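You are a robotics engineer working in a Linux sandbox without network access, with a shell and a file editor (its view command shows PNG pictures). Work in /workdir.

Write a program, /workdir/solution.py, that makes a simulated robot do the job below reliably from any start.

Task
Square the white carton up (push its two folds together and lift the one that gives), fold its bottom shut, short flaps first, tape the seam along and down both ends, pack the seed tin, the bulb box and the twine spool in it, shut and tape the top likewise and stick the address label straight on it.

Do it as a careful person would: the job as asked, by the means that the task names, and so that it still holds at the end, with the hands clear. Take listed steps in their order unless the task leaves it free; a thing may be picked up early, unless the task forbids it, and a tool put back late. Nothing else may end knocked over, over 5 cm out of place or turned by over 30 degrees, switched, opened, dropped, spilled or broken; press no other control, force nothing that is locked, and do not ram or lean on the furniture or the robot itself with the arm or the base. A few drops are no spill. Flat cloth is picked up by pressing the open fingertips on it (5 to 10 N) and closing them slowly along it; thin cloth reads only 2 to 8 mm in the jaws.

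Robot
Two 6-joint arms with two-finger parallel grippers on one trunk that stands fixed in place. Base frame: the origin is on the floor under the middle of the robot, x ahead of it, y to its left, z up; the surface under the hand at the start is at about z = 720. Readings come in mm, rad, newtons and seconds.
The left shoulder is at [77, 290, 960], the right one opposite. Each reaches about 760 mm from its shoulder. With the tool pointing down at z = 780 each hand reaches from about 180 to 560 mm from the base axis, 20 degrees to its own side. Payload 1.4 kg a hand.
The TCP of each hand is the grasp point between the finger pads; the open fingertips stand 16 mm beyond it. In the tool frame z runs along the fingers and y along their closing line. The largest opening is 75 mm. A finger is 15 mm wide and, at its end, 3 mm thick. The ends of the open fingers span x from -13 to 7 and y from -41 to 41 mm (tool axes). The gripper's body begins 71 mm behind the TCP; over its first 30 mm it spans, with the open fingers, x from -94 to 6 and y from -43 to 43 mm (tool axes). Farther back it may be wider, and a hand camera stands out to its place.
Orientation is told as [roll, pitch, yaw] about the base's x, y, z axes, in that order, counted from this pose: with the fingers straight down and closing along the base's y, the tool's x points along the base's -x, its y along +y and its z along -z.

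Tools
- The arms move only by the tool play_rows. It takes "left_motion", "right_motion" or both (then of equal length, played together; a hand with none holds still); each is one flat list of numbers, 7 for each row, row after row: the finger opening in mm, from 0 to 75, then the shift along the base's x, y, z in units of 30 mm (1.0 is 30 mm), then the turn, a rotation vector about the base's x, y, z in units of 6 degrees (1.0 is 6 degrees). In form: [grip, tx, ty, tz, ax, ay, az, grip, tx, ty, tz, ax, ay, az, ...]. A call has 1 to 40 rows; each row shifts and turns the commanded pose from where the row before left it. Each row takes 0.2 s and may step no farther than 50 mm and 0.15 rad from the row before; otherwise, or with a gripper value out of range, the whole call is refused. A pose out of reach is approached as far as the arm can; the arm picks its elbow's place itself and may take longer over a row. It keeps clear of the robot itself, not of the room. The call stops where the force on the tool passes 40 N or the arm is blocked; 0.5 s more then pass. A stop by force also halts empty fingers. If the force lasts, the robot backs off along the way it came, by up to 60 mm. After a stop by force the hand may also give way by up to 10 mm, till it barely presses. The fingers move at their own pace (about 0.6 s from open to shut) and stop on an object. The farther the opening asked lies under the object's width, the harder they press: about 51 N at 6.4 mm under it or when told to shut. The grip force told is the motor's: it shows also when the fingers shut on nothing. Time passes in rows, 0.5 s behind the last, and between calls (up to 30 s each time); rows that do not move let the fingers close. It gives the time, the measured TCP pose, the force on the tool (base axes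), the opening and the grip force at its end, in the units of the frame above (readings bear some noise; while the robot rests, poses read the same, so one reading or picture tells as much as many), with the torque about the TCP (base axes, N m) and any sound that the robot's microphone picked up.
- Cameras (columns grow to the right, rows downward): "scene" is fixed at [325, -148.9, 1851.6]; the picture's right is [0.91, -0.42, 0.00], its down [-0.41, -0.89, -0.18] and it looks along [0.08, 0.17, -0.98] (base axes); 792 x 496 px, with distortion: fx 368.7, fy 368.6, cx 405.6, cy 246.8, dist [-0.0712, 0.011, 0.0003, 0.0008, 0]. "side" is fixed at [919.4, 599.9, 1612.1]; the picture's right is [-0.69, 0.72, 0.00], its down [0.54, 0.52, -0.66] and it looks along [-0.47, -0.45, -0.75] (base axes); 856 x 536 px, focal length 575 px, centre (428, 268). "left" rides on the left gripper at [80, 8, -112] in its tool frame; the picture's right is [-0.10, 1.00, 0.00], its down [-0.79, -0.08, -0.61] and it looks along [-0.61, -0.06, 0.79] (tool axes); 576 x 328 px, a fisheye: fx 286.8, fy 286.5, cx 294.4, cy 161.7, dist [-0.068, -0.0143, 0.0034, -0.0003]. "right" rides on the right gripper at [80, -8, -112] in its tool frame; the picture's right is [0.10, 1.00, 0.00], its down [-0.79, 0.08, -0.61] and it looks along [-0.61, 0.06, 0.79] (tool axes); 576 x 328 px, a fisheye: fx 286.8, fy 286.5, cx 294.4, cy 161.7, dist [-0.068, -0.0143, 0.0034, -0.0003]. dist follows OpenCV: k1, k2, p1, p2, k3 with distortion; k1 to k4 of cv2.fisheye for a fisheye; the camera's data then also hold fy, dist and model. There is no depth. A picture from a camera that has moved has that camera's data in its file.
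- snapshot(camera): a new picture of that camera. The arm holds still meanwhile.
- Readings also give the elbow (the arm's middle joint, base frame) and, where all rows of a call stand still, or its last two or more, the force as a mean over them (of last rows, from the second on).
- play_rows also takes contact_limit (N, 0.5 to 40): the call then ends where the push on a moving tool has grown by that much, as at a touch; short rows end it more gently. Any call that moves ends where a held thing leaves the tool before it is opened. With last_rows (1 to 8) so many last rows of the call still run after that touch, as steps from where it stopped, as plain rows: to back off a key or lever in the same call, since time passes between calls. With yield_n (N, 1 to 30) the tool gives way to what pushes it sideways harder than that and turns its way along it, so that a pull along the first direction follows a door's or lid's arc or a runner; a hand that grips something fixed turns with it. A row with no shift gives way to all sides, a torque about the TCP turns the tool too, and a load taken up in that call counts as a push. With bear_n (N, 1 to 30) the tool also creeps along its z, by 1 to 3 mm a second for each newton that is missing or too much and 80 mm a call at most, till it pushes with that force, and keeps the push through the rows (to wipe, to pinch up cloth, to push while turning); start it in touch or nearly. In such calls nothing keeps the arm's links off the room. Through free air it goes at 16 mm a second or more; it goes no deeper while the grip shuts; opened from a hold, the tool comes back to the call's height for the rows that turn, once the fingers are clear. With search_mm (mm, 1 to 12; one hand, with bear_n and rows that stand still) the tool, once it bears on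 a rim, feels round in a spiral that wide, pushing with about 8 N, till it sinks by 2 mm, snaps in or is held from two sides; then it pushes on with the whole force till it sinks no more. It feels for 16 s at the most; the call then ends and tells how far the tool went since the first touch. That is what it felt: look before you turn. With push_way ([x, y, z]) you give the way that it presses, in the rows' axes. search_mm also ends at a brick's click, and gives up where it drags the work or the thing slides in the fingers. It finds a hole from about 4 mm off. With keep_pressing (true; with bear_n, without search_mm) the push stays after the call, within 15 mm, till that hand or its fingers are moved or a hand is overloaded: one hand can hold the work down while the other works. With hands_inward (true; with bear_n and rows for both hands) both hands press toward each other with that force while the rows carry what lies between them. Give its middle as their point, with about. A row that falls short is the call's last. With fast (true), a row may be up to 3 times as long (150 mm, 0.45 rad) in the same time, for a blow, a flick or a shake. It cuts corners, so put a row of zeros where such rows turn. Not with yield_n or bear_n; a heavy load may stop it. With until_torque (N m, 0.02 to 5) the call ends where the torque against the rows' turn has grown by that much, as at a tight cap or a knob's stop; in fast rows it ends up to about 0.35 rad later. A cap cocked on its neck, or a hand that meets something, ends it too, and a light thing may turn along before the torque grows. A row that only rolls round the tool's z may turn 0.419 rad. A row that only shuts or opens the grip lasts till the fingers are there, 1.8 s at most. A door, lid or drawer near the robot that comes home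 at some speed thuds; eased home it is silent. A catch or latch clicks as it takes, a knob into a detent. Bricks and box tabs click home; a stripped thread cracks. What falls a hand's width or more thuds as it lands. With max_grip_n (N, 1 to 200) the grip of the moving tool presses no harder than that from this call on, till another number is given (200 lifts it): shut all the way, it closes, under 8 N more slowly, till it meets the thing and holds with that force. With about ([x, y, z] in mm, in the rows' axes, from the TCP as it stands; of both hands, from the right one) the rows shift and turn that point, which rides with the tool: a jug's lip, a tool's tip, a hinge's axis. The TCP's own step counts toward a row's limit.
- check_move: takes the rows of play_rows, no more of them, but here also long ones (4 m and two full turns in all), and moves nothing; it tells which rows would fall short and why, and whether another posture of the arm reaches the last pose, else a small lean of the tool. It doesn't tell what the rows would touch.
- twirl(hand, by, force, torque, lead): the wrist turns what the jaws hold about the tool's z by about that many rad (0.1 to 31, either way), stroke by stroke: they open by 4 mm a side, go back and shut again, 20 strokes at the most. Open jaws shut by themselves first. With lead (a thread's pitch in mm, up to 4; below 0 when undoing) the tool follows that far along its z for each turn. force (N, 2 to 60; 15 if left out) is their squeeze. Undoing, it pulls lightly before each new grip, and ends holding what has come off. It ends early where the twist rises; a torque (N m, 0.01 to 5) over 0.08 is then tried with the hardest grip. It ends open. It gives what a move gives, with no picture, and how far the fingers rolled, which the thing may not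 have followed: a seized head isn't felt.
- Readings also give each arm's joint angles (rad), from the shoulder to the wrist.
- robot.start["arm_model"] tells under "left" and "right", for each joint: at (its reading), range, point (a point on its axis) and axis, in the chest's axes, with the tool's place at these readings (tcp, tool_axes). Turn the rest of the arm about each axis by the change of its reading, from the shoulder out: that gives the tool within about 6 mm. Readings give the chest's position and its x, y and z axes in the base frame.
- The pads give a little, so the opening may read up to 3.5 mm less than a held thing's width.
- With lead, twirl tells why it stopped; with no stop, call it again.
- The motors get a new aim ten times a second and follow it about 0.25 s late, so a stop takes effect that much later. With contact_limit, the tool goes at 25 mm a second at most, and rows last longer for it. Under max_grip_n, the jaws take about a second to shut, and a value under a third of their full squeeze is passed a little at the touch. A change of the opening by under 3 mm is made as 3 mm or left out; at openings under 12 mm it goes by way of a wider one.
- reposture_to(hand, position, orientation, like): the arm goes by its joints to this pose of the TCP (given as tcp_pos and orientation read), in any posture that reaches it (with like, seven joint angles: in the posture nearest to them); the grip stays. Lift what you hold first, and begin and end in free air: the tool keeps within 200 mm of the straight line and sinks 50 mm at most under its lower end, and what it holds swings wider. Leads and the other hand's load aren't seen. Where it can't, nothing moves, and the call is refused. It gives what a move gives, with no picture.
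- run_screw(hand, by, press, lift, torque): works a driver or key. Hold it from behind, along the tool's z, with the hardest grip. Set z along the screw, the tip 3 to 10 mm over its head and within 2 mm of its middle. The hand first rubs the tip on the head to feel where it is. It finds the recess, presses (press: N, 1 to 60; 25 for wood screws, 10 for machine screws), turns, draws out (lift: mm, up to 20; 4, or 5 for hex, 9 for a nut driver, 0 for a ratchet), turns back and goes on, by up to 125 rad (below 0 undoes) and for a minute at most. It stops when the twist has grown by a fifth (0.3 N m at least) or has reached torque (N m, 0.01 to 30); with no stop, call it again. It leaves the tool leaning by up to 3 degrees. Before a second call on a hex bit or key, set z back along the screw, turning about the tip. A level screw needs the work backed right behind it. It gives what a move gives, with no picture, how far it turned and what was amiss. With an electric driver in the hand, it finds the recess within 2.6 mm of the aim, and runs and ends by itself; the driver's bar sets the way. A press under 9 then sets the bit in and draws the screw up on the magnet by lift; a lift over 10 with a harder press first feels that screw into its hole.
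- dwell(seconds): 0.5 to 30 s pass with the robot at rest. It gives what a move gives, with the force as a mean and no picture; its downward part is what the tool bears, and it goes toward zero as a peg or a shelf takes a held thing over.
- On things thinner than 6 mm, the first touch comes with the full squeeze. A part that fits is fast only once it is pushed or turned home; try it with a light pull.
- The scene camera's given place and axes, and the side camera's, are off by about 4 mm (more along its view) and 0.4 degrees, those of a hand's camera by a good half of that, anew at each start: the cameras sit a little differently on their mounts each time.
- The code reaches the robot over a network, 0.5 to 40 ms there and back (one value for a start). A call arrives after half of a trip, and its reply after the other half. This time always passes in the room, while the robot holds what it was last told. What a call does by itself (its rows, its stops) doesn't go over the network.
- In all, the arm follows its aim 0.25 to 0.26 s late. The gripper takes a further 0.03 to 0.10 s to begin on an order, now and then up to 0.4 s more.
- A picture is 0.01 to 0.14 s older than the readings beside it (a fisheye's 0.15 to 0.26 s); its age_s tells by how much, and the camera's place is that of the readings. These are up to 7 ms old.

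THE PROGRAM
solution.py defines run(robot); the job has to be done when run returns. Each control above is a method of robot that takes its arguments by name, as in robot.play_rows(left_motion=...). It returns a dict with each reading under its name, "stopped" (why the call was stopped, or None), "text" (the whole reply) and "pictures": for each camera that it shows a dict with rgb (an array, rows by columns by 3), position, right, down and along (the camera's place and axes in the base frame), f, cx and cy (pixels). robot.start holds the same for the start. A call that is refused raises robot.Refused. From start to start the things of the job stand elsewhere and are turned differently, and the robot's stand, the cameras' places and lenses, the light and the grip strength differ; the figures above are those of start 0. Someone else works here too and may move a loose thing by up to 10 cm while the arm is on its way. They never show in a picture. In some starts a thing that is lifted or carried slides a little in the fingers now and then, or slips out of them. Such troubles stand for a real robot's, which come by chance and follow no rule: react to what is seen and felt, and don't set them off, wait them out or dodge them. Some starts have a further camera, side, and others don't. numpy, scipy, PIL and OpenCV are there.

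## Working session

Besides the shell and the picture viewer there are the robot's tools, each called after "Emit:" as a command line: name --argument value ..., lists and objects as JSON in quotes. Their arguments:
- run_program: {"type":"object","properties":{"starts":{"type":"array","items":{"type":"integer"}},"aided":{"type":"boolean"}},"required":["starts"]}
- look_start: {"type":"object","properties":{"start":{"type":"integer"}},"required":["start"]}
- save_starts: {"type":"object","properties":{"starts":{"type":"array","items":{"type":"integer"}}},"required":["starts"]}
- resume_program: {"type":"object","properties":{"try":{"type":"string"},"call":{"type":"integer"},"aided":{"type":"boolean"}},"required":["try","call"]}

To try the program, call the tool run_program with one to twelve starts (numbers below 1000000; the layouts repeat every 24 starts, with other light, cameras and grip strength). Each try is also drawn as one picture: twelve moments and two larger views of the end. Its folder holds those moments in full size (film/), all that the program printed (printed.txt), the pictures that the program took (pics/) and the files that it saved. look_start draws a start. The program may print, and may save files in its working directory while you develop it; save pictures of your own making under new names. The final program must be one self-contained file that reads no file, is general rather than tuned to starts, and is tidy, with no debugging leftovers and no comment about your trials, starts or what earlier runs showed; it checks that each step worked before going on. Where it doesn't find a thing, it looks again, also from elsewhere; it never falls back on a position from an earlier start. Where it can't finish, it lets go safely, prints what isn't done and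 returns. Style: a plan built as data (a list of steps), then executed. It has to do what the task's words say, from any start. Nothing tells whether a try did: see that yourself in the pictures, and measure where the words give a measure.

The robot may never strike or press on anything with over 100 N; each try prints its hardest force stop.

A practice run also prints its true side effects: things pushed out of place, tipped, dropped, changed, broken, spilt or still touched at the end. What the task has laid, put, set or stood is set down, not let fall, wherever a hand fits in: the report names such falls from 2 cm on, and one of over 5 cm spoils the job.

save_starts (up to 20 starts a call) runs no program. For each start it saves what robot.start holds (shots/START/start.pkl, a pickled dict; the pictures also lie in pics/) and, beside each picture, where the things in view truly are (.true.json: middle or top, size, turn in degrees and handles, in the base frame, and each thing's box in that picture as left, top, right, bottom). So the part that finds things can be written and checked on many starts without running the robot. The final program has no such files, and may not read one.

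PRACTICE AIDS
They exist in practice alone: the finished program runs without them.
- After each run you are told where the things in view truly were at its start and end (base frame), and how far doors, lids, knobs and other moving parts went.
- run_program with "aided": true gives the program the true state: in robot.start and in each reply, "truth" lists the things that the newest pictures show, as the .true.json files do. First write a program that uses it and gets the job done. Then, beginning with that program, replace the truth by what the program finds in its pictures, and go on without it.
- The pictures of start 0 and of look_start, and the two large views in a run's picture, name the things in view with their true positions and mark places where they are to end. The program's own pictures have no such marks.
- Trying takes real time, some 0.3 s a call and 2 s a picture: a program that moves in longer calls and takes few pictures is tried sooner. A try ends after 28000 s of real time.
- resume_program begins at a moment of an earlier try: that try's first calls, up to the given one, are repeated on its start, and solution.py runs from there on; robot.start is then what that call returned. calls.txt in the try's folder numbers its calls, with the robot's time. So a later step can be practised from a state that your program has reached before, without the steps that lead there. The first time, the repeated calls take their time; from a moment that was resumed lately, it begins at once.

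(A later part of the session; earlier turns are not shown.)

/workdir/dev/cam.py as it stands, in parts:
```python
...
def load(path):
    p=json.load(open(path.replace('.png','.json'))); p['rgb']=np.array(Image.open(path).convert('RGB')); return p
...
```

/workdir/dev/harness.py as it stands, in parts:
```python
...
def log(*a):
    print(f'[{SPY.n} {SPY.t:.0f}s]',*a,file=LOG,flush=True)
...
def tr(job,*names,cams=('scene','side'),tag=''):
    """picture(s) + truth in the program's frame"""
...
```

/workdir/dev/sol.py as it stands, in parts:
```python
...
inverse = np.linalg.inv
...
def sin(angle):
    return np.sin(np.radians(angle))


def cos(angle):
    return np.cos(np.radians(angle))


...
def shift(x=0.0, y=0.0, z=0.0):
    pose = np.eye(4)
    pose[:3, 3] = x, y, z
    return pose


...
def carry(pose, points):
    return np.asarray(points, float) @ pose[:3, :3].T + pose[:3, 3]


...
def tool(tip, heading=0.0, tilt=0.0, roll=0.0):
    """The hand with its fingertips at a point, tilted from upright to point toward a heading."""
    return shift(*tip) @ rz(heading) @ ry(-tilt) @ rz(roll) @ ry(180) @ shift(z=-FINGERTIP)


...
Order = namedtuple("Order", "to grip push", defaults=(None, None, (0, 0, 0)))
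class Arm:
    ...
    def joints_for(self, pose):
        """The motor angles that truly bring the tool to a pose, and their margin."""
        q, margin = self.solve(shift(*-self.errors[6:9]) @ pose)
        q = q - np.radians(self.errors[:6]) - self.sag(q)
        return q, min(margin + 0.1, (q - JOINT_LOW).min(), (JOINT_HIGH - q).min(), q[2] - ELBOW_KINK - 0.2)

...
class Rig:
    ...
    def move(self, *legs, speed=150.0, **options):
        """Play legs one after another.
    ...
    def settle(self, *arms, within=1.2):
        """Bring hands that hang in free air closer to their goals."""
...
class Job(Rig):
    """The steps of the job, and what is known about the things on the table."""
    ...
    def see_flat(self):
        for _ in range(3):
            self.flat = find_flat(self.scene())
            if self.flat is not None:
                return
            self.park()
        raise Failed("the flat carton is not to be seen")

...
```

```bash
cd /workdir && cat dev/src/30_flat.py dev/src/50_job.py dev/harness.py dev/build.py dev/l.sh dev/m.py
```

```text
# ---------------------------------------------------------------- the flat carton, and calibration on it
# Its frame: x from the fold that stays on the table to the fold that gives, y toward the top flaps.

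def flat_features():
    """Points on the flat carton's outline and dark lines: place, outward normal, is it a line."""
    lines = [((-180, -42), (-180, 42), -X, 0), ((180.3, -45), (180.3, 45), X, 0), ((-31, -40), (-31, 40), X, 1)]
    for s in (1, -1):
        lines += [((-172, s * 122.6), (-38, s * 122.6), s * Y, 0), ((-24, s * 126.7), (172, s * 126.7), s * Y, 0),
                  ((-176.9, s * 54), (-176.9, s * 118), -X, 0), ((177, s * 56), (177, s * 122), X, 0),
                  ((-31.1, s * 56), (-31.1, s * 118), X, 1),
                  ((-170, s * 46.8), (-40, s * 46.8), Y, 1), ((-20, s * 50.7), (170, s * 50.7), Y, 1)]
    rows = []
    for start, end, normal, dark in lines:
        for x, y in np.linspace(start, end, int(norm(np.subtract(end, start)) / 7)):
            rows.append([x, y, np.interp(x, [-180, -30], [7, 12.3]), *normal, dark])
    rows = np.array(rows)
    return rows[:, :3], rows[:, 3:6], rows[:, 6] > 0


FLAT_POINTS, FLAT_NORMALS, FLAT_LINES = flat_features()
FLAT_SLOTS = FLAT_LINES & (abs(FLAT_POINTS[:, 1]) > 55)


def match_flat(picture, camera, flat, reach):
    """Where the flat carton's features show, within some pixels of where they are expected."""
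    points, outward = carry(flat, FLAT_POINTS), FLAT_NORMALS @ flat[:3, :3].T
    values, pixels, normals, usable = picture.profiles(points, np.cross(outward, Z), outward, reach + 3, camera)
    strength = np.where(FLAT_LINES[:, None], (values[:, 24:] + values[:, :-24]) / 2 - values[:, 12:-12],
                        values[:, 10:-14] - values[:, 14:-10])
    best = strength.argmax(1)
    found = usable & (strength.max(1) > 2.5) & (best > 0) & (best < strength.shape[1] - 1)
    if reach > 6 or not picture.fisheye:
        found &= ~FLAT_LINES | FLAT_SLOTS
    else:   # a cut edge that faces the camera shows its thickness
        found &= FLAT_LINES | (((camera[:3, 3] - points) * outward).sum(1) < 0) | (FLAT_NORMALS[:, 1] != 0)
    return FLAT_POINTS[found], pixels[np.arange(len(best)), best + 12][found], normals[found]


def fit_flat(picture, poses, start, reaches):
    """Fit numbers from which poses() makes the camera's and the flat carton's pose."""
    for reach in reaches:
        points, pixels, normals = match_flat(picture, *poses(start), reach)

        def misfit(x):
            camera, flat = poses(x)
            return np.r_[((picture.project(carry(flat, points), camera) - pixels) * normals).sum(1),
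                         (x - start) * reach / 300]
        fit = least_squares(misfit, start, loss="cauchy", f_scale=reach / 6, max_nfev=15)
        start = fit.x
    return fit, int((abs(fit.fun[:-len(start)]) < 0.8).sum())


def find_flat(picture):
    """The flat carton's pose in a picture from above, or None."""
    xs, ys = np.arange(50, 900, 4.0), np.arange(-520, 520, 4.0)
    view = picture.colours(grid(shift(z=TABLE + 10), xs, ys)).min(2).astype(np.float32)
    view = cv2.GaussianBlur(np.log(view + 20), (0, 0), 0.8)
    slopes = [cv2.Sobel(view, -1, *order) / 8 for order in ((1, 0), (0, 1))]
    damping = np.hypot(*slopes) + 0.04
    layers = [slope / damping for slope in slopes] + [np.clip(4 * (cv2.medianBlur(view, 5) - view), 0, 0.5)]
    best = (-np.inf,)
    for yaw in range(-180, 180, 2):
        cells = np.round(carry(rz(yaw), FLAT_POINTS)[:, :2] / 4).astype(int) + 56
        weights = np.c_[-carry(rz(yaw), FLAT_NORMALS)[:, :2] * ~FLAT_LINES[:, None], 3 * FLAT_SLOTS]
        score = 0
        for layer, weight in zip(layers, weights.T):
            kernel = np.zeros((113, 113), np.float32)
            np.add.at(kernel, (cells[:, 1], cells[:, 0]), weight)
            score = score + cv2.filter2D(layer, -1, kernel)
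        row, column = np.unravel_index(score.argmax(), score.shape)
        best = max(best, (score.max(), xs[column], ys[row], yaw))
    fit, count = fit_flat(picture, lambda x: (picture.pose, on_table(*x)), np.array(best[1:]), (5, 3, 2))
    return on_table(*fit.x) if count > 90 else None


def locate_camera(picture, flat):
    """A hand camera's true pose from its view of the flat carton, and the weight of each direction; or None."""
    best = (0, None)
    for lean in [(0, 0)] + [(x, y) for x in (-4, 0, 4) for y in (-4, 0, 4) if x or y]:
        fit, count = fit_flat(picture, lambda x: (nudged(picture.pose, x), flat), np.array([0, 0, 0, *lean, 0.0]),
                              (28, 20, 12, 8, 5, 3, 2))
        if count > best[0]:
            best = count, fit
        if count > 150:
            break
    count, fit = best
    if count < 100:
        return None
    spread = inverse(fit.jac.T @ fit.jac) + np.diag([0.6, 0.6, 0.6, 0.15, 0.15, 0.15]) ** 2
    return nudged(picture.pose, fit.x), np.linalg.cholesky(inverse(spread)).T


def fingertip_pixels(arm, picture, backdrop):
    """Where the tips of the open fingers show against the brightest backdrop seen."""
    tips = []
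    for tip in ([6, -39.3, 15], [6, 39.3, 15]):
        u, v = picture.project(tip, arm.mount).astype(int)
        patch = cv2.resize(backdrop[v - 25:v + 45, u - 30:u + 30], None, fx=4, fy=4, interpolation=cv2.INTER_CUBIC)
        labels, _ = ndimage.label(patch < np.percentile(patch, [4, 60]).mean())
        rows, columns = np.nonzero(labels == np.bincount(labels[labels > 0]).argmax())
        end = rows < rows.min() + 12
        tips.append((tip, np.array([u - 30, v - 25]) + (np.array([columns[end].mean(), rows.min()]) - 1.5) / 4))
    return tips


def calibrate(arm, views, flat):
    """Fit the arm's errors to its camera's views (picture, joint angles) of the flat carton."""
    backdrop = np.max([picture.grey for picture, _ in views], 0)
    usable = ndimage.binary_erosion(backdrop > 0.55 * np.percentile(backdrop, 85), iterations=2).astype(np.uint8)
    lens = views[0][0]
    tips = fingertip_pixels(arm, lens, backdrop)
    usual = np.array([1, 1, 1, 3, 3, 3, 12, 12, 8, 2.5, 2.5, 2.5, 0.3, 0.3, 0.3])
    sights = []

    def misfit(errors):
        mount = nudged(arm.mount, errors[9:])
        return np.concatenate([errors / usual] + [(lens.project(tip, mount) - pixel) / 0.7 for tip, pixel in tips]
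                              + [weight @ difference(seen, arm.camera_pose(bent, errors))
                                 for bent, seen, weight in sights])
    for picture, bent in views:
        picture.usable, picture.pose = usable, arm.camera_pose(bent)
        found = locate_camera(picture, flat)
        if found:
            sights.append((bent, *found))
            arm.errors = least_squares(misfit, arm.errors, loss="soft_l1", f_scale=2).x
    return len(sights) >= 5 and np.median(abs(misfit(arm.errors))) < 2
# ---------------------------------------------------------------- the job

# Views of the flat carton for calibration: inward heading, tilt, roll, the camera's distance.
VIEWS = ((95, 40, -5, 400), (65, 30, 35, 350), (5, 55, 125, 390), (-20, 55, 175, 300),
         (-20, 30, 15, 360), (65, 10, -65, 370), (90, 50, -165, 400), (60, 55, -120, 380))


class Job(Rig):
    """The steps of the job, and what is known about the things on the table."""

    def __init__(self, robot):
        super().__init__(robot)
        self.flat = None

    def park(self, *arms):
        self.move({arm: PARKED for arm in arms or self.arms}, speed=240)

    def begin(self):
        for arm in self.arms:
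            self.anchor(arm, PARKED)

    def see_flat(self):
        for _ in range(3):
            self.flat = find_flat(self.scene())
            if self.flat is not None:
                return
            self.park()
        raise Failed("the flat carton is not to be seen")

    def calibrate_arms(self):
        self.see_flat()
        for arm in self.arms:
            views = []
            for heading, tilt, roll, distance in VIEWS:
                pose = tool((0, 0, 0), -arm.side * heading, tilt, -arm.side * roll)
                eye = self.flat[:3, 3] + 10 * Z - pose[:3, :3] @ unit([-0.42, 0, 0.9]) * distance
                q, margin = arm.solve(shift(*(eye - (pose @ arm.mount)[:3, 3])) @ pose)
                if margin > 0.04:
                    self.move({arm: q}, speed=240)
                    views.append((*self.glance(arm), arm.bent))
            self.park(arm)
            if not calibrate(arm, views, self.flat):
                raise Failed(f"the {arm.name} arm could not be calibrated")
# ================= dev harness
import pickle, os, sys, traceback, copy
np.set_printoptions(precision=1,suppress=True,linewidth=200)
LOG=open('log.txt','w')
def log(*a):
    print(f'[{SPY.n} {SPY.t:.0f}s]',*a,file=LOG,flush=True)
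class Spy:
    def __init__(s,robot): s.r=robot; s.start=robot.start; s.Refused=robot.Refused; s.n=0; s.t=0; s.truth={}; s.calls=[]; s.k=0; s.W=np.eye(4)
    def __getattr__(s,name):
        def call(**k):
            s.n+=1
            try: r=getattr(s.r,name)(**k)
            except s.Refused as e: log('REFUSED',name,e); raise
            s.t=r.get('time_s',s.t)
            if name=='snapshot':
                s.fresh={t['name']:t for t in r.get('truth',[])}; s.truth.update(s.fresh)
            if r.get('stopped'): log('STOP',r['stopped'])
            if name!='snapshot':
                extra=[l for l in r['text'].split('\n') if not l.startswith(('left_','right_','time_s','chest','left joints','right joints','stops so far','stopped in'))]
                if extra: log('TEXT',extra)
            s.calls.append((s.n,name,k,{a:b for a,b in r.items() if a not in('pictures','text')}))
            return r
        return call
SPY=None
def tr(job,*names,cams=('scene','side'),tag=''):
    """picture(s) + truth in the program's frame"""
    from PIL import Image
    T={}
    for c in cams:
        r=SPY.snapshot(camera=c); T.update(SPY.fresh); d=r['pictures'][c]; im=d['rgb']
        if c in('scene','side'):
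            p=Picture(d); ctr=np.array(FOCUS,float); u,v=p.project(ctr); h=p.focal[0]*FOCUS_R/norm(p.pose[:3,3]-ctr)
            up=p.project(ctr+[30,0,0])-[u,v]; ang=bearing(up)+90 if c=='scene' else 0
            M=cv2.getRotationMatrix2D((float(u),float(v)),float(ang),200/h); M[:,2]+=[200-u,200-v]; im=cv2.warpAffine(im,M,(400,400),flags=cv2.INTER_CUBIC)
        else: im=im[::-1,::-1]
        os.makedirs('v',exist_ok=True); Image.fromarray(im).save(f'v/{SPY.k:03d}_{tag}_{c}.png')
    SPY.k+=1; out=[]
    for n,t in T.items():
        m=n.replace('white carton ','')
        if 'now' in t and 'angles' in names and abs(t['now'])>.5: out.append(''.join(w[0] for w in m.split()[:2])+f"={t['now']:g}")
    out.sort()
    for n,t in T.items():
        m=n.replace('white carton ','')
        if m in names: out.append(f"| {m} {carry(SPY.W,t.get('centre',t.get('top')))} yaw {t.get('yaw')} tilt {t.get('tilt')} {t.get('foot_top_z','')}"+(f" h{carry(SPY.W,t['handles'][0])}" if 'handles' in t else ''))
    log(f'#{SPY.k-1}',tag,*out); return T
FOCUS=[460,0,800]; FOCUS_R=290
def st(job,tag=''):
    log(tag,*[f'{a.name[0]} tip{a.tip} lag{a.lag} w{a.width} F{a.force};' for a in job.arms if norm(a.aim-PARKED)>.01])
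def gauge(job):
    T=SPY.start.get('truth')
    if T:
        t={t['name']:t for t in T}['white carton inside']; F=shift(*t['top'][:2],TABLE)@rz(t['yaw'])@shift(75,44.3); SPY.W=job.flat@inverse(F)
    log('errors',job.left.errors,job.right.errors,'flat',job.flat[:2,3],bearing(job.flat[:,0]))
def run(robot):
    global SPY
    SPY=Spy(robot); steps=list(STEPS); first=0
    if 'from' in OPT:
        d,k=OPT['from'].split(':'); first=int(k)
        state=pickle.load(open(f'/workdir/runs/{d}/state{first}.pkl','rb'))
        job=Job.__new__(Job); job.__dict__.update(state['job']); job.robot=SPY
        job.left,job.right=job.arms=Arm('left',1),Arm('right',-1)
        for a,s in zip(job.arms,state['arms']): a.__dict__.update({k:v for k,v in s.items() if k not in('friction','droop') or 'push' in s})
        SPY.n,SPY.W,SPY.t=state['n'],state['W'],state['t']
    else: job=Job(SPY)
    try:
        for i,step in enumerate(steps+[None]):
            if i<first: continue
            pickle.dump(dict(job={k:v for k,v in job.__dict__.items() if k not in('robot','left','right','arms')},arms=[a.__dict__ for a in job.arms],n=SPY.n,W=SPY.W,t=SPY.t),open(f'state{i}.pkl','wb'))
            if step is None or str(i)==OPT.get('until'): log('== end',i); break
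            log('== step',i,step[0]); step[1](job,*step[2:])
    except Exception:
        log("EXC",[l.strip()[:110] for l in traceback.format_exc().split(chr(10)) if l.strip() and l.strip()[0] not in "~^"][-5:]); print('EXC')
    pickle.dump(SPY.calls,open('calls.pkl','wb'))
#!/usr/bin/env python3
"""build.py final | build.py dev [exp.py] [from=RUN:STEP] [until=STEP]"""
import sys,glob
src='\n\n'.join(open(f).read() for f in sorted(glob.glob('/workdir/dev/src/*.py')))
open('/workdir/dev/sol.py','w').write(src)
if len(sys.argv)>1:
    if sys.argv[1]=='dev':
        opt=dict(a.split('=',1) for a in sys.argv[2:] if '=' in a)
        src+='\n\nOPT=%r\n'%opt+open('/workdir/dev/harness.py').read()
        for a in sys.argv[2:]:
            if '=' not in a: src+='\n'+open(a).read()
    open('/workdir/solution.py','w').write(src)
compile(src,'solution.py','exec')
#!/bin/bash
# l.sh [glob for montage] [cols] : log of last run
rm -f /workdir/v/a.png; d=$(ls -d /workdir/runs/* | tail -1); echo $d; cut -c1-${W:-240} $d/log.txt | sed 's/  */ /g; s/\[ /[/g; s/ \]/]/g; s/ tilt None//'
[ -n "$1" ] && python3 /workdir/dev/m.py a ${2:-4} ${3:-1} $(eval ls $d/v/$1 2>/dev/null) 2>/dev/null
#!/usr/bin/env python3
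"""m.py out cols scale file[:x0,y0,x1,y1] ..."""
import sys
from PIL import Image, ImageDraw
out,cols,sc=sys.argv[1],int(sys.argv[2]),float(sys.argv[3]); ims=[]
for a in sys.argv[4:]:
    f,*c=a.split(':'); im=Image.open(f).convert('RGB')
    if c and c[0]: im=im.crop([int(v) for v in c[0].split(',')])
    if len(c)>1: im=im.point(lambda v:int(255*(v/255)**float(c[1])))
    im=im.resize((int(im.width*sc),int(im.height*sc)),Image.LANCZOS); ImageDraw.Draw(im).text((3,3),f.split('/')[-1][:-4],fill=(255,255,0)); ims.append(im)
w=max(i.width for i in ims);h=max(i.height for i in ims)
M=Image.new('RGB',(w*min(cols,len(ims)),h*((len(ims)+cols-1)//cols)))
for k,i in enumerate(ims): M.paste(i,(k%cols*w,k//cols*h))
M.save('/workdir/v/'+out+'.png')
```

```bash
cd /workdir && cat dev/e1.py; echo ------; cat dev/sq_ok.py
```

```text
def drag(j):
  for N in (4,7):
    j.see_flat(); F=j.flat; G=on_table(520,25,-90); log('flat',F[:2,3],bearing(F[:,0]))
    if norm((G-F)[:2,3])<8: break
    spot={a:carry(inverse(F),F[:3,3]+[0,a.side*100,8]) for a in j.arms}
    way={a:unit(carry(G,spot[a])-carry(F,spot[a])) for a in j.arms}
    def hands(F,z,f=0,g=0): return {a:Order(tool(carry(F,spot[a])+z*Z,-a.side*28,20),0,-f*Z+g*way[a]) for a in j.arms}
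    j.move({a:Order(a.joints_for(o.to)[0],0) for a,o in hands(F,120).items()},hands(F,15),{**hands(F,0,N),'speed':20}); st(j,'press')
    j.move({**hands(F,0,N,N*.5),'rows':2},hands(G,0,N,N*.5),speed=40); st(j,'dragged');tr(j,'inside',tag='drag',cams=('side',))
    j.move(hands(G,0),hands(G,100)); j.park()
def loosen(j):
    j.see_flat(); F=j.flat; L,R=j.arms; ex=F[:3,0]
    def rep(*a): log(*a,carry(inverse(F),L.tip),carry(inverse(F),R.tip),L.force,R.force)
    hl=lambda y,z: F@tool((-70,y,z),90,32,-90); hr=lambda x,z,t=25: F@tool((x,0,z),180,t)
    log(L.joints_for(hl(-124,3)))
    j.move({L:Order(L.joints_for(hl(-140,140))[0],0),R:Order(R.joints_for(hr(195,120))[0],60)},{L:hl(-140,30),R:hr(195,30)},{L:hl(-135,7.5),R:hr(195,8),'speed':50}); rep('down'); j.settle(L); rep('settled')
    j.move({L:hl(-118,7.5)},speed=15); rep('in')
    j.move({L:Order(hl(-118,4),push=-10*Z),R:Order(hr(193,1),push=-4*Z),'rows':4}); rep('pin'); tr(j,'inside',tag='pin',cams=('side','left'))
    d=-ex
    leg=lambda a,f:{R:Order(hr(32+(150-max(0,a-45)*.3)*cos(a),2+(150-max(0,a-45)*.3)*sin(a),np.interp(a,[0,30,90,140],[25,40,50,25])),push=f*d)}
    for f in (9,11,13,8):
        j.move({L:Order(hl(-118,4),push=-18*Z-3*d),R:Order(hr(180,1),push=(f+1)*d-5*Z),'rows':6}); rep('press')
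        j.move(leg(7,f),leg(18,f),speed=25); rep('up'); tr(j,'angles','inside',cams=('side',))
        if R.lag@ex<18: break
        j.move({R:hr(200,80)},{R:hr(195,8),'speed':60},{R:Order(hr(193,1),push=-4*Z),'rows':4})
    j.move(*[leg(a,f) for a,f in ((32,6),(50,4),(65,3))],speed=40)
    for a,hold in ((80,0),(90,0),(90,25),(105,0),(120,0),(135,0)):
        j.move(leg(a-10,2),leg(a,2),speed=40); log(a,carry(inverse(F),R.tip),R.force); T=tr(j,'angles',tag=f'a{a}',cams=('side',))
        if SPY.truth['white carton left wall']['now']<30: return
        if hold: j.wait(hold)
        j.move(leg(a-25,0),speed=50); j.wait(2); tr(j,'angles',tag='off',cams=('side',))
    j.move({R:hr(190,130,45)},speed=50);tr(j,'angles',tag='off',cams=('side',)); j.wait(20); tr(j,'white carton','angles',tag='free')
def square(j):
    t=SPY.truth['white carton inside']; F=j.flat=SPY.W@shift(*t['top'][:2],TABLE)@rz(t['yaw'])@shift(75,44.3);L,R=j.arms; ex=F[:3,0]
    def rep(*a): log(*a,carry(inverse(F),L.tip),carry(inverse(F),R.tip),R.force)
    hl=lambda x,z,t=40: F@tool((x,0,z),0,t); hr=lambda x,z,t=45: F@tool((x,0,z),180,t)
    j.move({L:shift(z=80)@L.goal},{L:Order(hl(-195,130),60),R:hr(200,25)},{L:hl(-192,5)},{L:Order(hl(-192,2),push=-6*Z),'rows':3})
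    leg=lambda a:{R:hr(22+150*cos(a),150*sin(a)-25),L:Order(hl(-192,3,40+a*.12),push=-6*Z)}
    j.move(*[leg(a) for a in (20,35,50,65)],speed=60); rep(); tr(j,'angles',cams=('side',))
    for a in (80,90,100,110):
        j.move(leg(a),speed=30); rep(a); tr(j,'angles',tag=f'a{a}',cams=('side',))
        j.move({R:shift(*(45*ex))@R.goal},speed=50); j.wait(2); tr(j,'white carton','angles',tag='off',cams=('side',))
    j.move({R:hr(150,200),L:hl(-210,20,45)},{L:hl(-240,200,45)},speed=60); j.park(); j.wait(20); tr(j,'white carton','angles',tag='free')
STEPS=[('begin',Job.begin),('cal',Job.calibrate_arms),('gauge',gauge),('drag',drag),('loosen',loosen),('square',square)]
------
def square(j):
    j.see_flat(); F=j.flat; L,R=j.arms; ex=F[:3,0]
    def rep(*a): log(*a,carry(inverse(F),L.tip),carry(inverse(F),R.tip),R.force)
    hl=lambda x,z,t=25: F@tool((x,0,z),0,t); hr=lambda x,z,t=25: F@tool((x,0,z),180,t)
    j.move({L:Order(hl(-191,60),60),R:Order(hr(193,60),60)},{L:hl(-191,4),R:hr(193,4),'speed':50},{L:Order(hl(-191,1),push=-6*Z),R:Order(hr(193,1),push=-5*Z),'rows':3}); rep('in')
    j.move({L:Order(hl(-186,1),push=-7*Z+15*ex),R:Order(hr(184,1),push=-15*ex-5*Z),'rows':10}); rep('press')
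    for a,f in ((6,24),(12,22),(20,15),(30,12),(45,8),(60,6),(75,5),(90,4),(100,4)):
        j.move({R:Order(hr(34+150*cos(a),2+150*sin(a)-max(0,a-30)*.3,25+a*.15),push=-f*ex),L:Order(hl(-186,2,25+a*.25),push=-8*Z+f*ex),'rows':4},speed=30)
        rep(a,f); tr(j,'white carton','angles',tag=f'a{a}',cams=('side',))
        if R.lag@ex>40: return
    j.move({R:hr(100,120),L:Order(hl(-186,2,36),push=-3*Z)},speed=30); tr(j,'white carton','angles',tag='free');j.move({R:hr(190,120)},speed=50); j.wait(3); tr(j,'white carton','angles',tag='free')
STEPS=[('begin',Job.begin),('cal',Job.calibrate_arms),('gauge',gauge),('square',square)]
```

View /workdir/start0/pics/000_side.png

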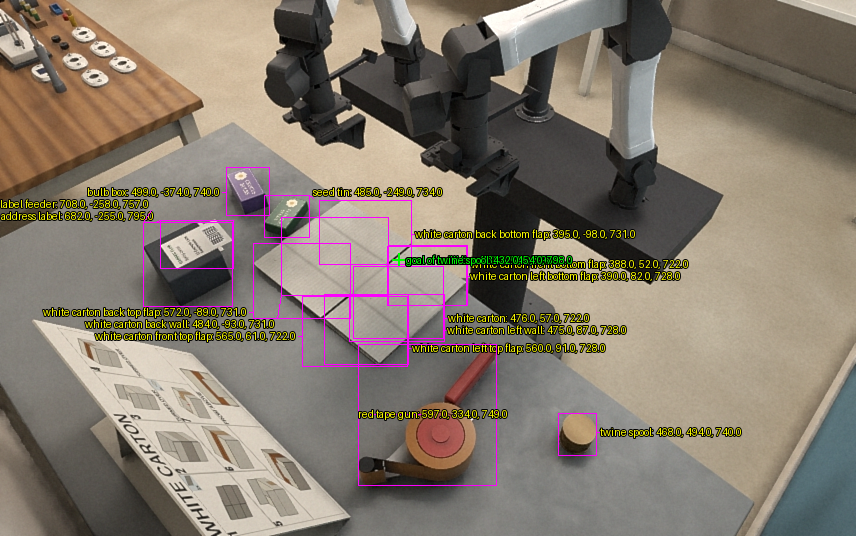

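```bash
cd /workdir && python3 -c "
import json,glob
for f in sorted(glob.glob('shots/9/pics/*side*.true.json'))[:1]:
    d=json.load(open(f))
    for t in (d if isinstance(d,list) else d.get('things',d)): print(t)
"; cat dev/lay.py; W=200 dev/l.sh | tail -40
```

```text
{'name': 'white carton', 'centre': [463.0, 48.0, 722.0], 'size': [210.0, 101.0, 4.0], 'yaw': -80.0, 'tilt': 0, 'foot_top_z': [720.0, 723.0]}
{'name': 'seed tin', 'centre': [467.0, -377.0, 734.0], 'size': [95.0, 56.0, 28.0], 'yaw': -94.0, 'tilt': 0, 'foot_top_z': [720.0, 748.0], 'box': [387, 388, 424, 447]}
{'name': 'white carton inside', 'top': [419.0, 40.0, 798.0], 'size': [198.0, 138.0], 'yaw': -80.0}
{'name': 'bulb box', 'centre': [556.0, -482.0, 740.0], 'size': [105.0, 55.0, 40.0], 'yaw': -179.0, 'tilt': 0, 'foot_top_z': [720.0, 760.0], 'box': [434, 434, 508, 491]}
{'name': 'twine spool', 'centre': [499.0, 547.0, 740.0], 'size': [52.0, 52.0, 40.0], 'yaw': 79.0, 'tilt': 0, 'foot_top_z': [720.0, 760.0], 'box': [356, 146, 374, 165]}
{'name': 'address label', 'centre': [635.0, -251.0, 795.0], 'size': [76.0, 114.0, 0.0], 'yaw': -99.0, 'tilt': 0, 'foot_top_z': [794.0, 796.0], 'box': [448, 310, 512, 342]}
{'name': 'red tape gun', 'centre': [598.0, 292.0, 749.0], 'size': [307.0, 125.0, 58.0], 'yaw': 7.0, 'tilt': 0, 'foot_top_z': [720.0, 778.0], 'handles': [[507.0, 263.0, 749.0]], 'box': [357, 172, 469, 213]}
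import sys,json,glob; sys.path.insert(0,'/workdir/dev')
from sol import *
def layout(s):
    T={}
    for f in sorted(glob.glob(f'/workdir/shots/{s}/pics/*.true.json')):
        for t in json.load(open(f))['things']: T[t['name']]=t
    P=lambda n:on_table(*T[n].get('centre',T[n].get('top'))[:2],T[n]['yaw']) if n in T else on_table(2000,0,0)
    d=dict(flat=P('white carton inside')@shift(75,44.3),tin=P('seed tin'),bulb=P('bulb box'),spool=P('twine spool'),gun=P('red tape gun'),label=P('address label'))
    d['feeder']=P('label feeder') if 'label feeder' in T else d['label']@shift(0,26)
    return d
if __name__=='__main__':
    S=.22; W,H=int(1400*S),int(720*S); ims=[]
    for s in range(24):
        L=layout(s); im=np.full((H,W,3),255,np.uint8)
        px=lambda p:np.int32(np.stack([(700-p[...,1])*S,(920-p[...,0])*S],-1)*16)
        for x in range(300,901,100): cv2.line(im,tuple(px(np.array([x,700.]))),tuple(px(np.array([x,-700.]))),(225,225,225),1,shift=4)
        for y in range(-600,601,200): cv2.line(im,tuple(px(np.array([0.,y]))),tuple(px(np.array([1000.,y]))),(225,225,225) if y else (150,150,150),1,shift=4)
        def box(P,x0,x1,y0,y1,c): cv2.polylines(im,[px(carry(P,[[x0,y0,0],[x1,y0,0],[x1,y1,0],[x0,y1,0]]))],True,c,1,cv2.LINE_AA,shift=4)
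        box(L['flat'],-180,180,-126,126,(0,0,0)); box(L['flat'],172,180,-50,50,(0,0,255)); box(L['tin'],-47,47,-28,28,(0,150,0)); box(L['bulb'],-52,52,-28,28,(150,0,150)); box(L['spool'],-22,22,-22,22,(0,130,200)); box(L['feeder'],-60,60,-59,59,(200,0,0)); box(L['label'],-38,38,-57,57,(200,150,0))
        box(L['gun'],-153,-20,-27,-6,(0,0,255)); box(L['gun'],-18,90,-46,62,(0,0,255)); box(L['gun'],90,153,-62,-20,(0,0,255))
        cv2.putText(im,str(s),(2,14),0,.5,(0,0,0)); im[-1]=im[:,-1]=0; ims.append(im)
    cv2.imwrite('/workdir/v/a.png',np.vstack([np.hstack(ims[i:i+4]) for i in range(0,24,4)]))
/workdir/runs/029_start9
[60 90s] == step 4 loosen
[61 90s] (array([0.8, 0.7, 2.1, -0.1, 1.9, -0.9]), np.float64(0.9622953943203969))
[62 99s] down [-67.4 -136.2 9.3] [192.9 0.4 10.4] [-2.9 2.3 2.6] [1.6 0.4 2.3]
[68 105s] settled [-70.1 -135. 6.9] [193.7 1.1 10.] [-1.7 2.7 3.1] [0.6 0.2 1.7]
[69 107s] in [-70.3 -120. 6.8] [193.8 0.7 9.1] [-3.6 2.2 2.9] [0.5 -0.2 1.4]
[70 108s] pin [-69.7 -121.7 2.4] [192.9 -4.4 -1.2] [-6.6 2.3 15.7] [-1.4 -1.3 6.]
[72 108s] #0 pin | inside [483.9 95.2 799.] yaw -92.0 
[73 110s] press [-67.6 -122.9 2.1] [180.4 -2.2 0.6] [-7. 5.5 23.6] [-6.1 -12.5 5.3]
[74 113s] up [-68.2 -121.9 1.5] [125. -9.4 56.6] [-6. 5.1 24.] [4. 1.6 -1.4]
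[75 113s] #1 bw=178 lw=2 rw=2 | inside [484.9 97.2 798.] yaw -91.0 
[77 119s] press [-68.2 -121.9 1.6] [177.6 -1.6 0.3] [-5.1 4.9 23.7] [-7.2 -12.6 5.2]
[78 121s] up [-68.6 -121.3 1.4] [114.9 -13.4 58.2] [-5.4 4.6 23.] [3.9 1.1 -2.3]
[79 121s] #2 bw=178 lw=2 rw=2 | inside [485.9 99.2 798.] yaw -90.0 
[81 127s] press [-69. -121.5 1.4] [173.3 -2.5 0.3] [-4.9 5.3 23.4] [-7.3 -13.9 5.3]
[82 130s] up [-71.4 -120.4 1.5] [154.9 0.4 54.2] [-3.7 5.9 21.8] [5.1 -9. -0.5]
[83 130s] #3 bw=158 lw=22 | inside [486.9 105.2 799.] yaw -88.0 
[85 136s] press [-70.9 -119.8 1.9] [169.4 -1.4 0.1] [-5. 5.2 22.9] [-5.3 -8.4 5.8]
[86 139s] up [-71. -119.7 2.] [159.2 -4.1 46.9] [-5.3 5.8 23.4] [5. -3.8 -2.3]
[87 139s] #4 bw=161.4 lw=18.6 | inside [486.9 105.2 799.] yaw -88.0 
[89 145s] 80 [55.2 -1.8 144.3] [-7. -5.4 2.7]
[90 145s] #5 a80 bw=103.5 fb=-1.3 ft=0.6 lw=76.5 rw=76.5
[93 150s] #6 off bw=155.2 ft=0.6 lw=24.8 rw=24.8
[94 153s] 90 [24.2 1.9 146.6] [-7.5 -2. -0.8]
[95 153s] #7 a90 bw=155.2 ft=0.6 lw=24.8 rw=24.8
[95 153s] == end 5
```

```bash
cd /workdir && cat > dev/e3.py <<'EOF'
def hook(F,x,z,t,y=-20,w=70):
    # inner tip of the rear finger at (x,z); fingers lean toward -x
    return F@shift(x,y,z)@tool((0,0,0),180,t,-90)@shift(0,w/2,0)
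def loosen(j):
    j.see_flat(); F=j.flat; L,R=j.arms; ex=F[:3,0]
    R.point=np.array([0,-35,16.])
    def rep(*a): log(*a,carry(inverse(F),L.tip),carry(inverse(F),R.tip),L.force,R.force)
    hl=lambda y,z: F@tool((-70,y,z),90,32,-90); hr=lambda x,z,t=30: hook(F,x,z,t)
    log(carry(inverse(F)@hr(195,0),[[0,-35,16],[0,35,16],[-94,0,-65]]))
    j.move({L:Order(L.joints_for(hl(-140,140))[0],0),R:Order(R.joints_for(hr(192,120))[0],70)},{L:hl(-140,30),R:hr(192,30)},{L:hl(-135,7.5),R:hr(192,8),'speed':50}); rep('down'); j.settle(L); rep('settled')
    j.move({L:hl(-118,7.5)},speed=15); rep('in')
    j.move({L:Order(hl(-118,4),push=-12*Z),R:Order(hr(190,1),push=-2*Z),'rows':4}); rep('pin'); tr(j,'inside',tag='pin',cams=('side',))
    d=-ex
    leg=lambda a,f:{R:Order(hr(28+150*cos(a),150*sin(a)-a*.1,np.interp(a,[0,30,90,140],[30,35,40,50])),push=f*d)}
    j.move({L:Order(hl(-118,4),push=-16*Z-2*d),R:Order(hr(176,1),push=6*d-1*Z),'rows':6}); rep('press')
    j.move(leg(7,5),leg(18,5),speed=25); rep('up'); tr(j,'angles','inside',cams=('side',))
    j.move(*[leg(a,f) for a,f in ((32,4),(50,3),(65,3))],speed=40); rep('65');tr(j,'angles','inside','white carton',cams=('side',))
    for a in (80,90,105,120):
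        j.move(leg(a,2),speed=40); rep(a); T=tr(j,'angles','white carton',tag=f'a{a}',cams=('side',))
STEPS=[('begin',Job.begin),('cal',Job.calibrate_arms),('gauge',gauge),('drag',None),('loosen',loosen)]
EOF
python3 dev/build.py dev dev/e3.py from=025_start9:4
```

```text
(no output)
```

Emit:
resume_program --try "025_start9" --call 60 --aided true

```text
start 9: the program ran to its end; ended at 120 s after 22 calls; force stops 0; side effects: gc carton front bottom is still touched; picture: runs/030_start9/film.png
truly, at the start (base frame, mm): white carton middle [463.0, 48.0, 722.0], turned -80.0 degrees; seed tin middle [467.0, -377.0, 734.0], turned -94.0 degrees; white carton inside top [419.0, 40.0, 798.0], turned -80.0 degrees; bulb box middle [556.0, -482.0, 740.0], turned -179.0 degrees; twine spool middle [499.0, 547.0, 740.0], turned 79.0 degrees; address label middle [635.0, -251.0, 795.0], turned -99.0 degrees; red tape gun middle [598.0, 292.0, 749.0], turned 7.0 degrees
truly, at the end (base frame, mm): seed tin middle [467.0, -377.0, 734.0], turned -94.0 degrees; white carton inside top [491.0, 94.0, 799.0], turned -93.0 degrees; bulb box middle [556.0, -482.0, 740.0], turned -179.0 degrees; twine spool middle [499.0, 547.0, 740.0], turned 79.0 degrees; address label middle [635.0, -251.0, 795.0], turned -99.0 degrees; white carton front bottom flap middle [447.0, 96.0, 722.0], turned to -0.1 degrees (shut 90.0, open 0.0); white carton left bottom flap middle [453.0, 126.0, 728.0], turned to 0.2 degrees (shut 90.0, open 0.0); white carton left wall middle [537.0, 122.0, 728.0], turned to 2.0 degrees (shut 90.0, open 0.0); white carton back bottom flap middle [440.0, -54.0, 731.0], turned to 0.0 degrees (shut 90.0, open 0.0); white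 carton right bottom flap middle [443.0, -84.0, 724.0], turned to -0.0 degrees (shut 90.0, open 0.0); white carton back wall middle [529.0, -58.0, 731.0], turned to 178.0 degrees (shut 90.0, open 0.0); white carton left top flap middle [622.0, 118.0, 728.0], turned to 0.0 degrees (shut 90.0, open 0.0); white carton front top flap middle [625.0, 87.0, 722.0], turned to 0.0 degrees (shut 90.0, open 0.0); white carton right wall middle [528.0, -88.0, 724.0], turned to 2.0 degrees (shut 90.0, open 0.0); white carton back top flap middle [618.0, -62.0, 731.0], turned to 0.0 degrees (shut 90.0, open 0.0); red tape gun middle [598.0, 292.0, 749.0], turned 7.0 degrees
truly, parts that move: white carton front bottom flap turns from 90 (shut) to 0 (open) degrees: 0 at the start, -0.1 to 0 on the way, -0.1 at the end; white carton left bottom flap turns from 90 (shut) to 0 (open) degrees: 0 at the start, 0 to 0.2 on the way, 0.2 at the end; white carton right wall turns from 90 (shut) to 0 (open) degrees: 2 at the start, 2 to 2 on the way, 2 at the end; white carton back wall turns from 90 (shut) to 0 (open) degrees: 178 at the start, 178 to 178 on the way, 178 at the end; white carton right bottom flap turns from 90 (shut) to 0 (open) degrees: -0 at the start, -0 to -0 on the way, -0 at the end; white carton back bottom flap turns from 90 (shut) to 0 (open) degrees: 0 at the start, 0 to 0 on the way, 0 at the end; white carton right top flap turns from 90 (shut) to 0 (open) degrees: -0 at the start, -0 to -0 on the way, -0 at the end; white carton left wall turns from 90 (shut) to 0 (open) degrees: 2 at the start, 2 to 2 on the way, 2 at the end
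```

```bash
cd /workdir && dev/l.sh '*side*' 4
```

```text
/workdir/runs/030_start9
[60 90s] == step 4 loosen
[61 90s] [[195. -20. 0.]
 [134.4 -20. 35.]
 [205.2 74. 87.6]]
[62 97s] down [-68.3 -136. 8.6] [189.8 -17.6 24.8] [-3.2 2.6 2.7] [-0.8 -0.3 8.1]
[66 101s] settled [-70.1 -136. 7.] [189.7 -17.1 24.7] [0.2 0.5 -3.2] [-2.7 -1.1 11.]
[67 103s] in [-70.3 -119.7 8.2] [189.4 -17.1 24.8] [-4.8 2.4 1.1] [-2.6 -1. 10.6]
[68 105s] pin [-69.4 -123.1 1.8] [188.4 -17.6 23.8] [-4.4 0.8 16.3] [-6. -0.8 13.3]
[69 105s] #0 pin | inside [484.9 95.2 799.] yaw -93.0 
[70 106s] press [-68.4 -123.7 1.6] [167.8 -12.3 27.] [-6.4 2.7 21.9] [-9.9 -6.1 8.2]
[71 109s] up [-68.7 -123.5 1.8] [144.9 -25.3 46.8] [-6.6 3.2 22.5] [-0.3 -0.3 -3.1]
[72 109s] #1 bw=178 lw=2 rw=2 | inside [484.9 95.2 799.] yaw -93.0 
[73 113s] 65 [-68.7 -123.5 1.8] [78.4 -23. 132.7] [-5.4 2.4 21.] [-6.3 -2.1 -1.5]
[74 113s] #2 bw=178 lw=2 rw=2 | inside [484.9 95.2 799.] yaw -93.0 
[75 115s] 80 [-68.9 -123.7 1.4] [43.8 -22.5 148.7] [-5.7 2.4 21.5] [-10.4 -3. -0.9]
[76 115s] #3 a80 bw=178 lw=2 rw=2
[77 116s] 90 [-68.9 -123.7 1.4] [16.1 -17.2 152.] [-4.7 3.4 20.7] [-9.8 -4.1 -1.3]
[78 116s] #4 a90 bw=178 lw=2 rw=2
[79 118s] 105 [-68.5 -123.9 1.4] [-20.2 -17.8 144.7] [-4.5 2.4 20.8] [-7.3 -2.8 -0.4]
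[80 118s] #5 a105 bw=178 lw=2 rw=2
[81 120s] 120 [-68.5 -123.9 1.4] [-56.1 -18.1 129.] [-4.8 2.2 21.6] [-7.7 -4.1 -0.3]
[82 120s] #6 a120 bw=178 lw=2 rw=2
[82 120s] == end 5
```

View /workdir/v/a.png

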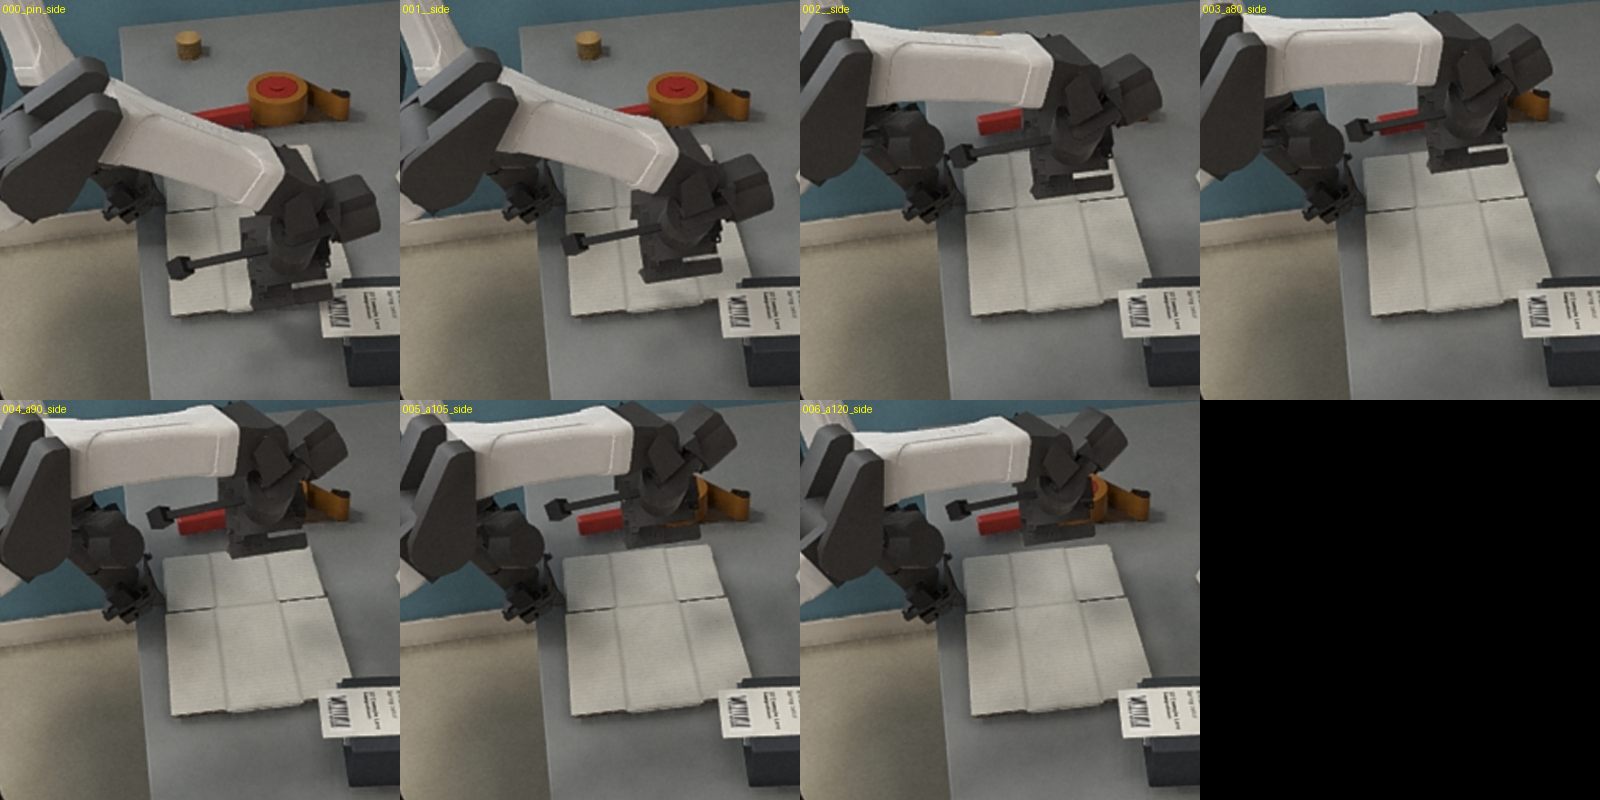

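```bash
cd /workdir && sed -i 's/y=-20,w=70/y=-40,w=70/; s/hr=lambda x,z,t=30/hr=lambda x,z,t=17/; s/\[30,35,40,50\]/[17,30,40,50]/' dev/e3.py && python3 dev/build.py dev dev/e3.py from=025_start9:4
```

```text
(no output)
```

Emit:
resume_program --try "025_start9" --call 60 --aided true

```text
start 9: the program ran to its end; ended at 122 s after 24 calls; force stops 0; side effects: gc carton right is still touched; gc carton front bottom is still touched; picture: runs/031_start9/film.png
truly, at the start (base frame, mm): white carton middle [463.0, 48.0, 722.0], turned -80.0 degrees; seed tin middle [467.0, -377.0, 734.0], turned -94.0 degrees; white carton inside top [419.0, 40.0, 798.0], turned -80.0 degrees; bulb box middle [556.0, -482.0, 740.0], turned -179.0 degrees; twine spool middle [499.0, 547.0, 740.0], turned 79.0 degrees; address label middle [635.0, -251.0, 795.0], turned -99.0 degrees; red tape gun middle [598.0, 292.0, 749.0], turned 7.0 degrees
truly, at the end (base frame, mm): white carton middle [537.0, 92.0, 722.0], turned -93.0 degrees; seed tin middle [467.0, -377.0, 734.0], turned -94.0 degrees; white carton inside top [493.0, 94.0, 798.0], turned -93.0 degrees; bulb box middle [556.0, -482.0, 740.0], turned -179.0 degrees; twine spool middle [499.0, 547.0, 740.0], turned 79.0 degrees; address label middle [635.0, -251.0, 795.0], turned -99.0 degrees; white carton front bottom flap middle [449.0, 96.0, 722.0], turned to -0.0 degrees (shut 90.0, open 0.0); white carton right bottom flap middle [449.0, 31.0, 787.0], turned to -0.0 degrees (shut 90.0, open 0.0); white carton back wall middle [541.0, 175.0, 850.0], turned to 56.1 degrees (shut 90.0, open 0.0); white carton back bottom flap middle [453.0, 180.0, 850.0], turned to 0.0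 degrees (shut 90.0, open 0.0); white carton right wall middle [534.0, 27.0, 787.0], turned to 123.9 degrees (shut 90.0, open 0.0); white carton back top flap middle [630.0, 171.0, 850.0], turned to 0.0 degrees (shut 90.0, open 0.0); white carton right top flap middle [619.0, 23.0, 787.0], turned to -0.0 degrees (shut 90.0, open 0.0); white carton left bottom flap middle [460.0, 244.0, 785.0], turned to 0.1 degrees (shut 90.0, open 0.0); white carton front top flap middle [626.0, 87.0, 722.0], turned to 0.4 degrees (shut 90.0, open 0.0); white carton left top flap middle [629.0, 236.0, 785.0], turned to 0.0 degrees (shut 90.0, open 0.0)
truly, parts that move: white carton front bottom flap turns from 90 (shut) to 0 (open) degrees: 0 at the start, -1 to 0.3 on the way, -0 at the end; white carton left bottom flap turns from 90 (shut) to 0 (open) degrees: 0 at the start, 0 to 0.1 on the way, 0.1 at the end; white carton right wall turns from 90 (shut) to 0 (open) degrees: 2 at the start, 2 to 123.9 on the way, 123.9 at the end; white carton right bottom flap turns from 90 (shut) to 0 (open) degrees: -0 at the start, -0 to -0 on the way, -0 at the end; white carton back wall turns from 90 (shut) to 0 (open) degrees: 178 at the start, 56.1 to 178 on the way, 56.1 at the end; white carton back bottom flap turns from 90 (shut) to 0 (open) degrees: 0 at the start, 0 to 0 on the way, 0 at the end; white carton right top flap turns from 90 (shut) to 0 (open) degrees: -0 at the start, -0 to -0 on the way, -0 at the end; white carton left wall turns from 90 (shut) to 0 (open) degrees: 2 at the start, 2 to 123.9 on the way, 123.9 at the end
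```

```bash
cd /workdir && dev/l.sh '*side*' 4 0.8
```

```text
/workdir/runs/031_start9
[60 90s] == step 4 loosen
[61 90s] [[195. -40. -0.]
 [128.1 -40. 20.5]
 [185.2 54. 87.7]]
[62 97s] down [-68.3 -136. 8.6] [188.7 -38.8 10.4] [-3.3 2.7 2.6] [1.6 0.3 2.3]
[68 103s] settled [-69. -135. 7.7] [188.8 -39.2 8.6] [-3.2 2.4 1.6] [1.2 0.2 1.5]
[69 105s] in [-68.4 -119. 8.9] [188.8 -39.2 8.6] [-3.6 2.2 2.9] [1.3 0. 1.7]
[70 106s] pin [-68.2 -122.4 2.1] [189. -42.3 -2.5] [-3.5 2. 15.7] [-0.6 -0.3 3.6]
[71 106s] #0 pin | inside [485.9 95.2 799.] yaw -93.0 
[72 109s] press [-66.7 -123.1 1.7] [175. -39.5 1.7] [-5.1 4.8 20.8] [-7.4 -8.3 0.7]
[73 112s] up [-66.7 -123. 1.7] [169.5 -39.6 36.5] [-6.9 5. 21.2] [8. -3.4 -3.3]
[74 112s] #1 bw=165.2 lw=14.8 | inside [486.9 95.2 799.] yaw -93.0 
[75 115s] 65 [-67.7 -123.5 1.] [91.4 -40.6 124.4] [-6.5 3.6 20.8] [-3.1 -2.3 -3.1]
[76 115s] #2 bw=115.8 lw=64.2 rw=64.2 | inside [485.9 95.2 799.] yaw -93.0 
[77 117s] 80 [-67.1 -122.9 1.4] [56.5 -39.4 136.7] [-6.2 3.4 20.7] [-8.1 -4.7 -1.8]
[78 117s] #3 a80 bw=100.5 fb=-0.9 lw=79.5 rw=79.5
[79 119s] 90 [-67.1 -122.9 1.4] [30.2 -37. 142.1] [-5.9 3.3 21.4] [-8.3 -4.8 -1.1]
[80 119s] #4 a90 bw=89.4 fb=-1 lw=90.6 rw=90.6
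[81 120s] 105 [-67.1 -122.9 1.4] [-14.3 -37.7 141.6] [-5.7 3.6 20.6] [-8.9 -4.9 -1.]
[82 120s] #5 a105 bw=71.8 lw=108.2 rw=108.2
[83 122s] 120 [-67.1 -122.9 1.4] [-53.4 -33.4 127.9] [-6.1 4.2 20.9] [-6.2 -5. -0.1]
[84 122s] #6 a120 bw=56.1 lw=123.9 rw=123.9
[84 122s] == end 5
```

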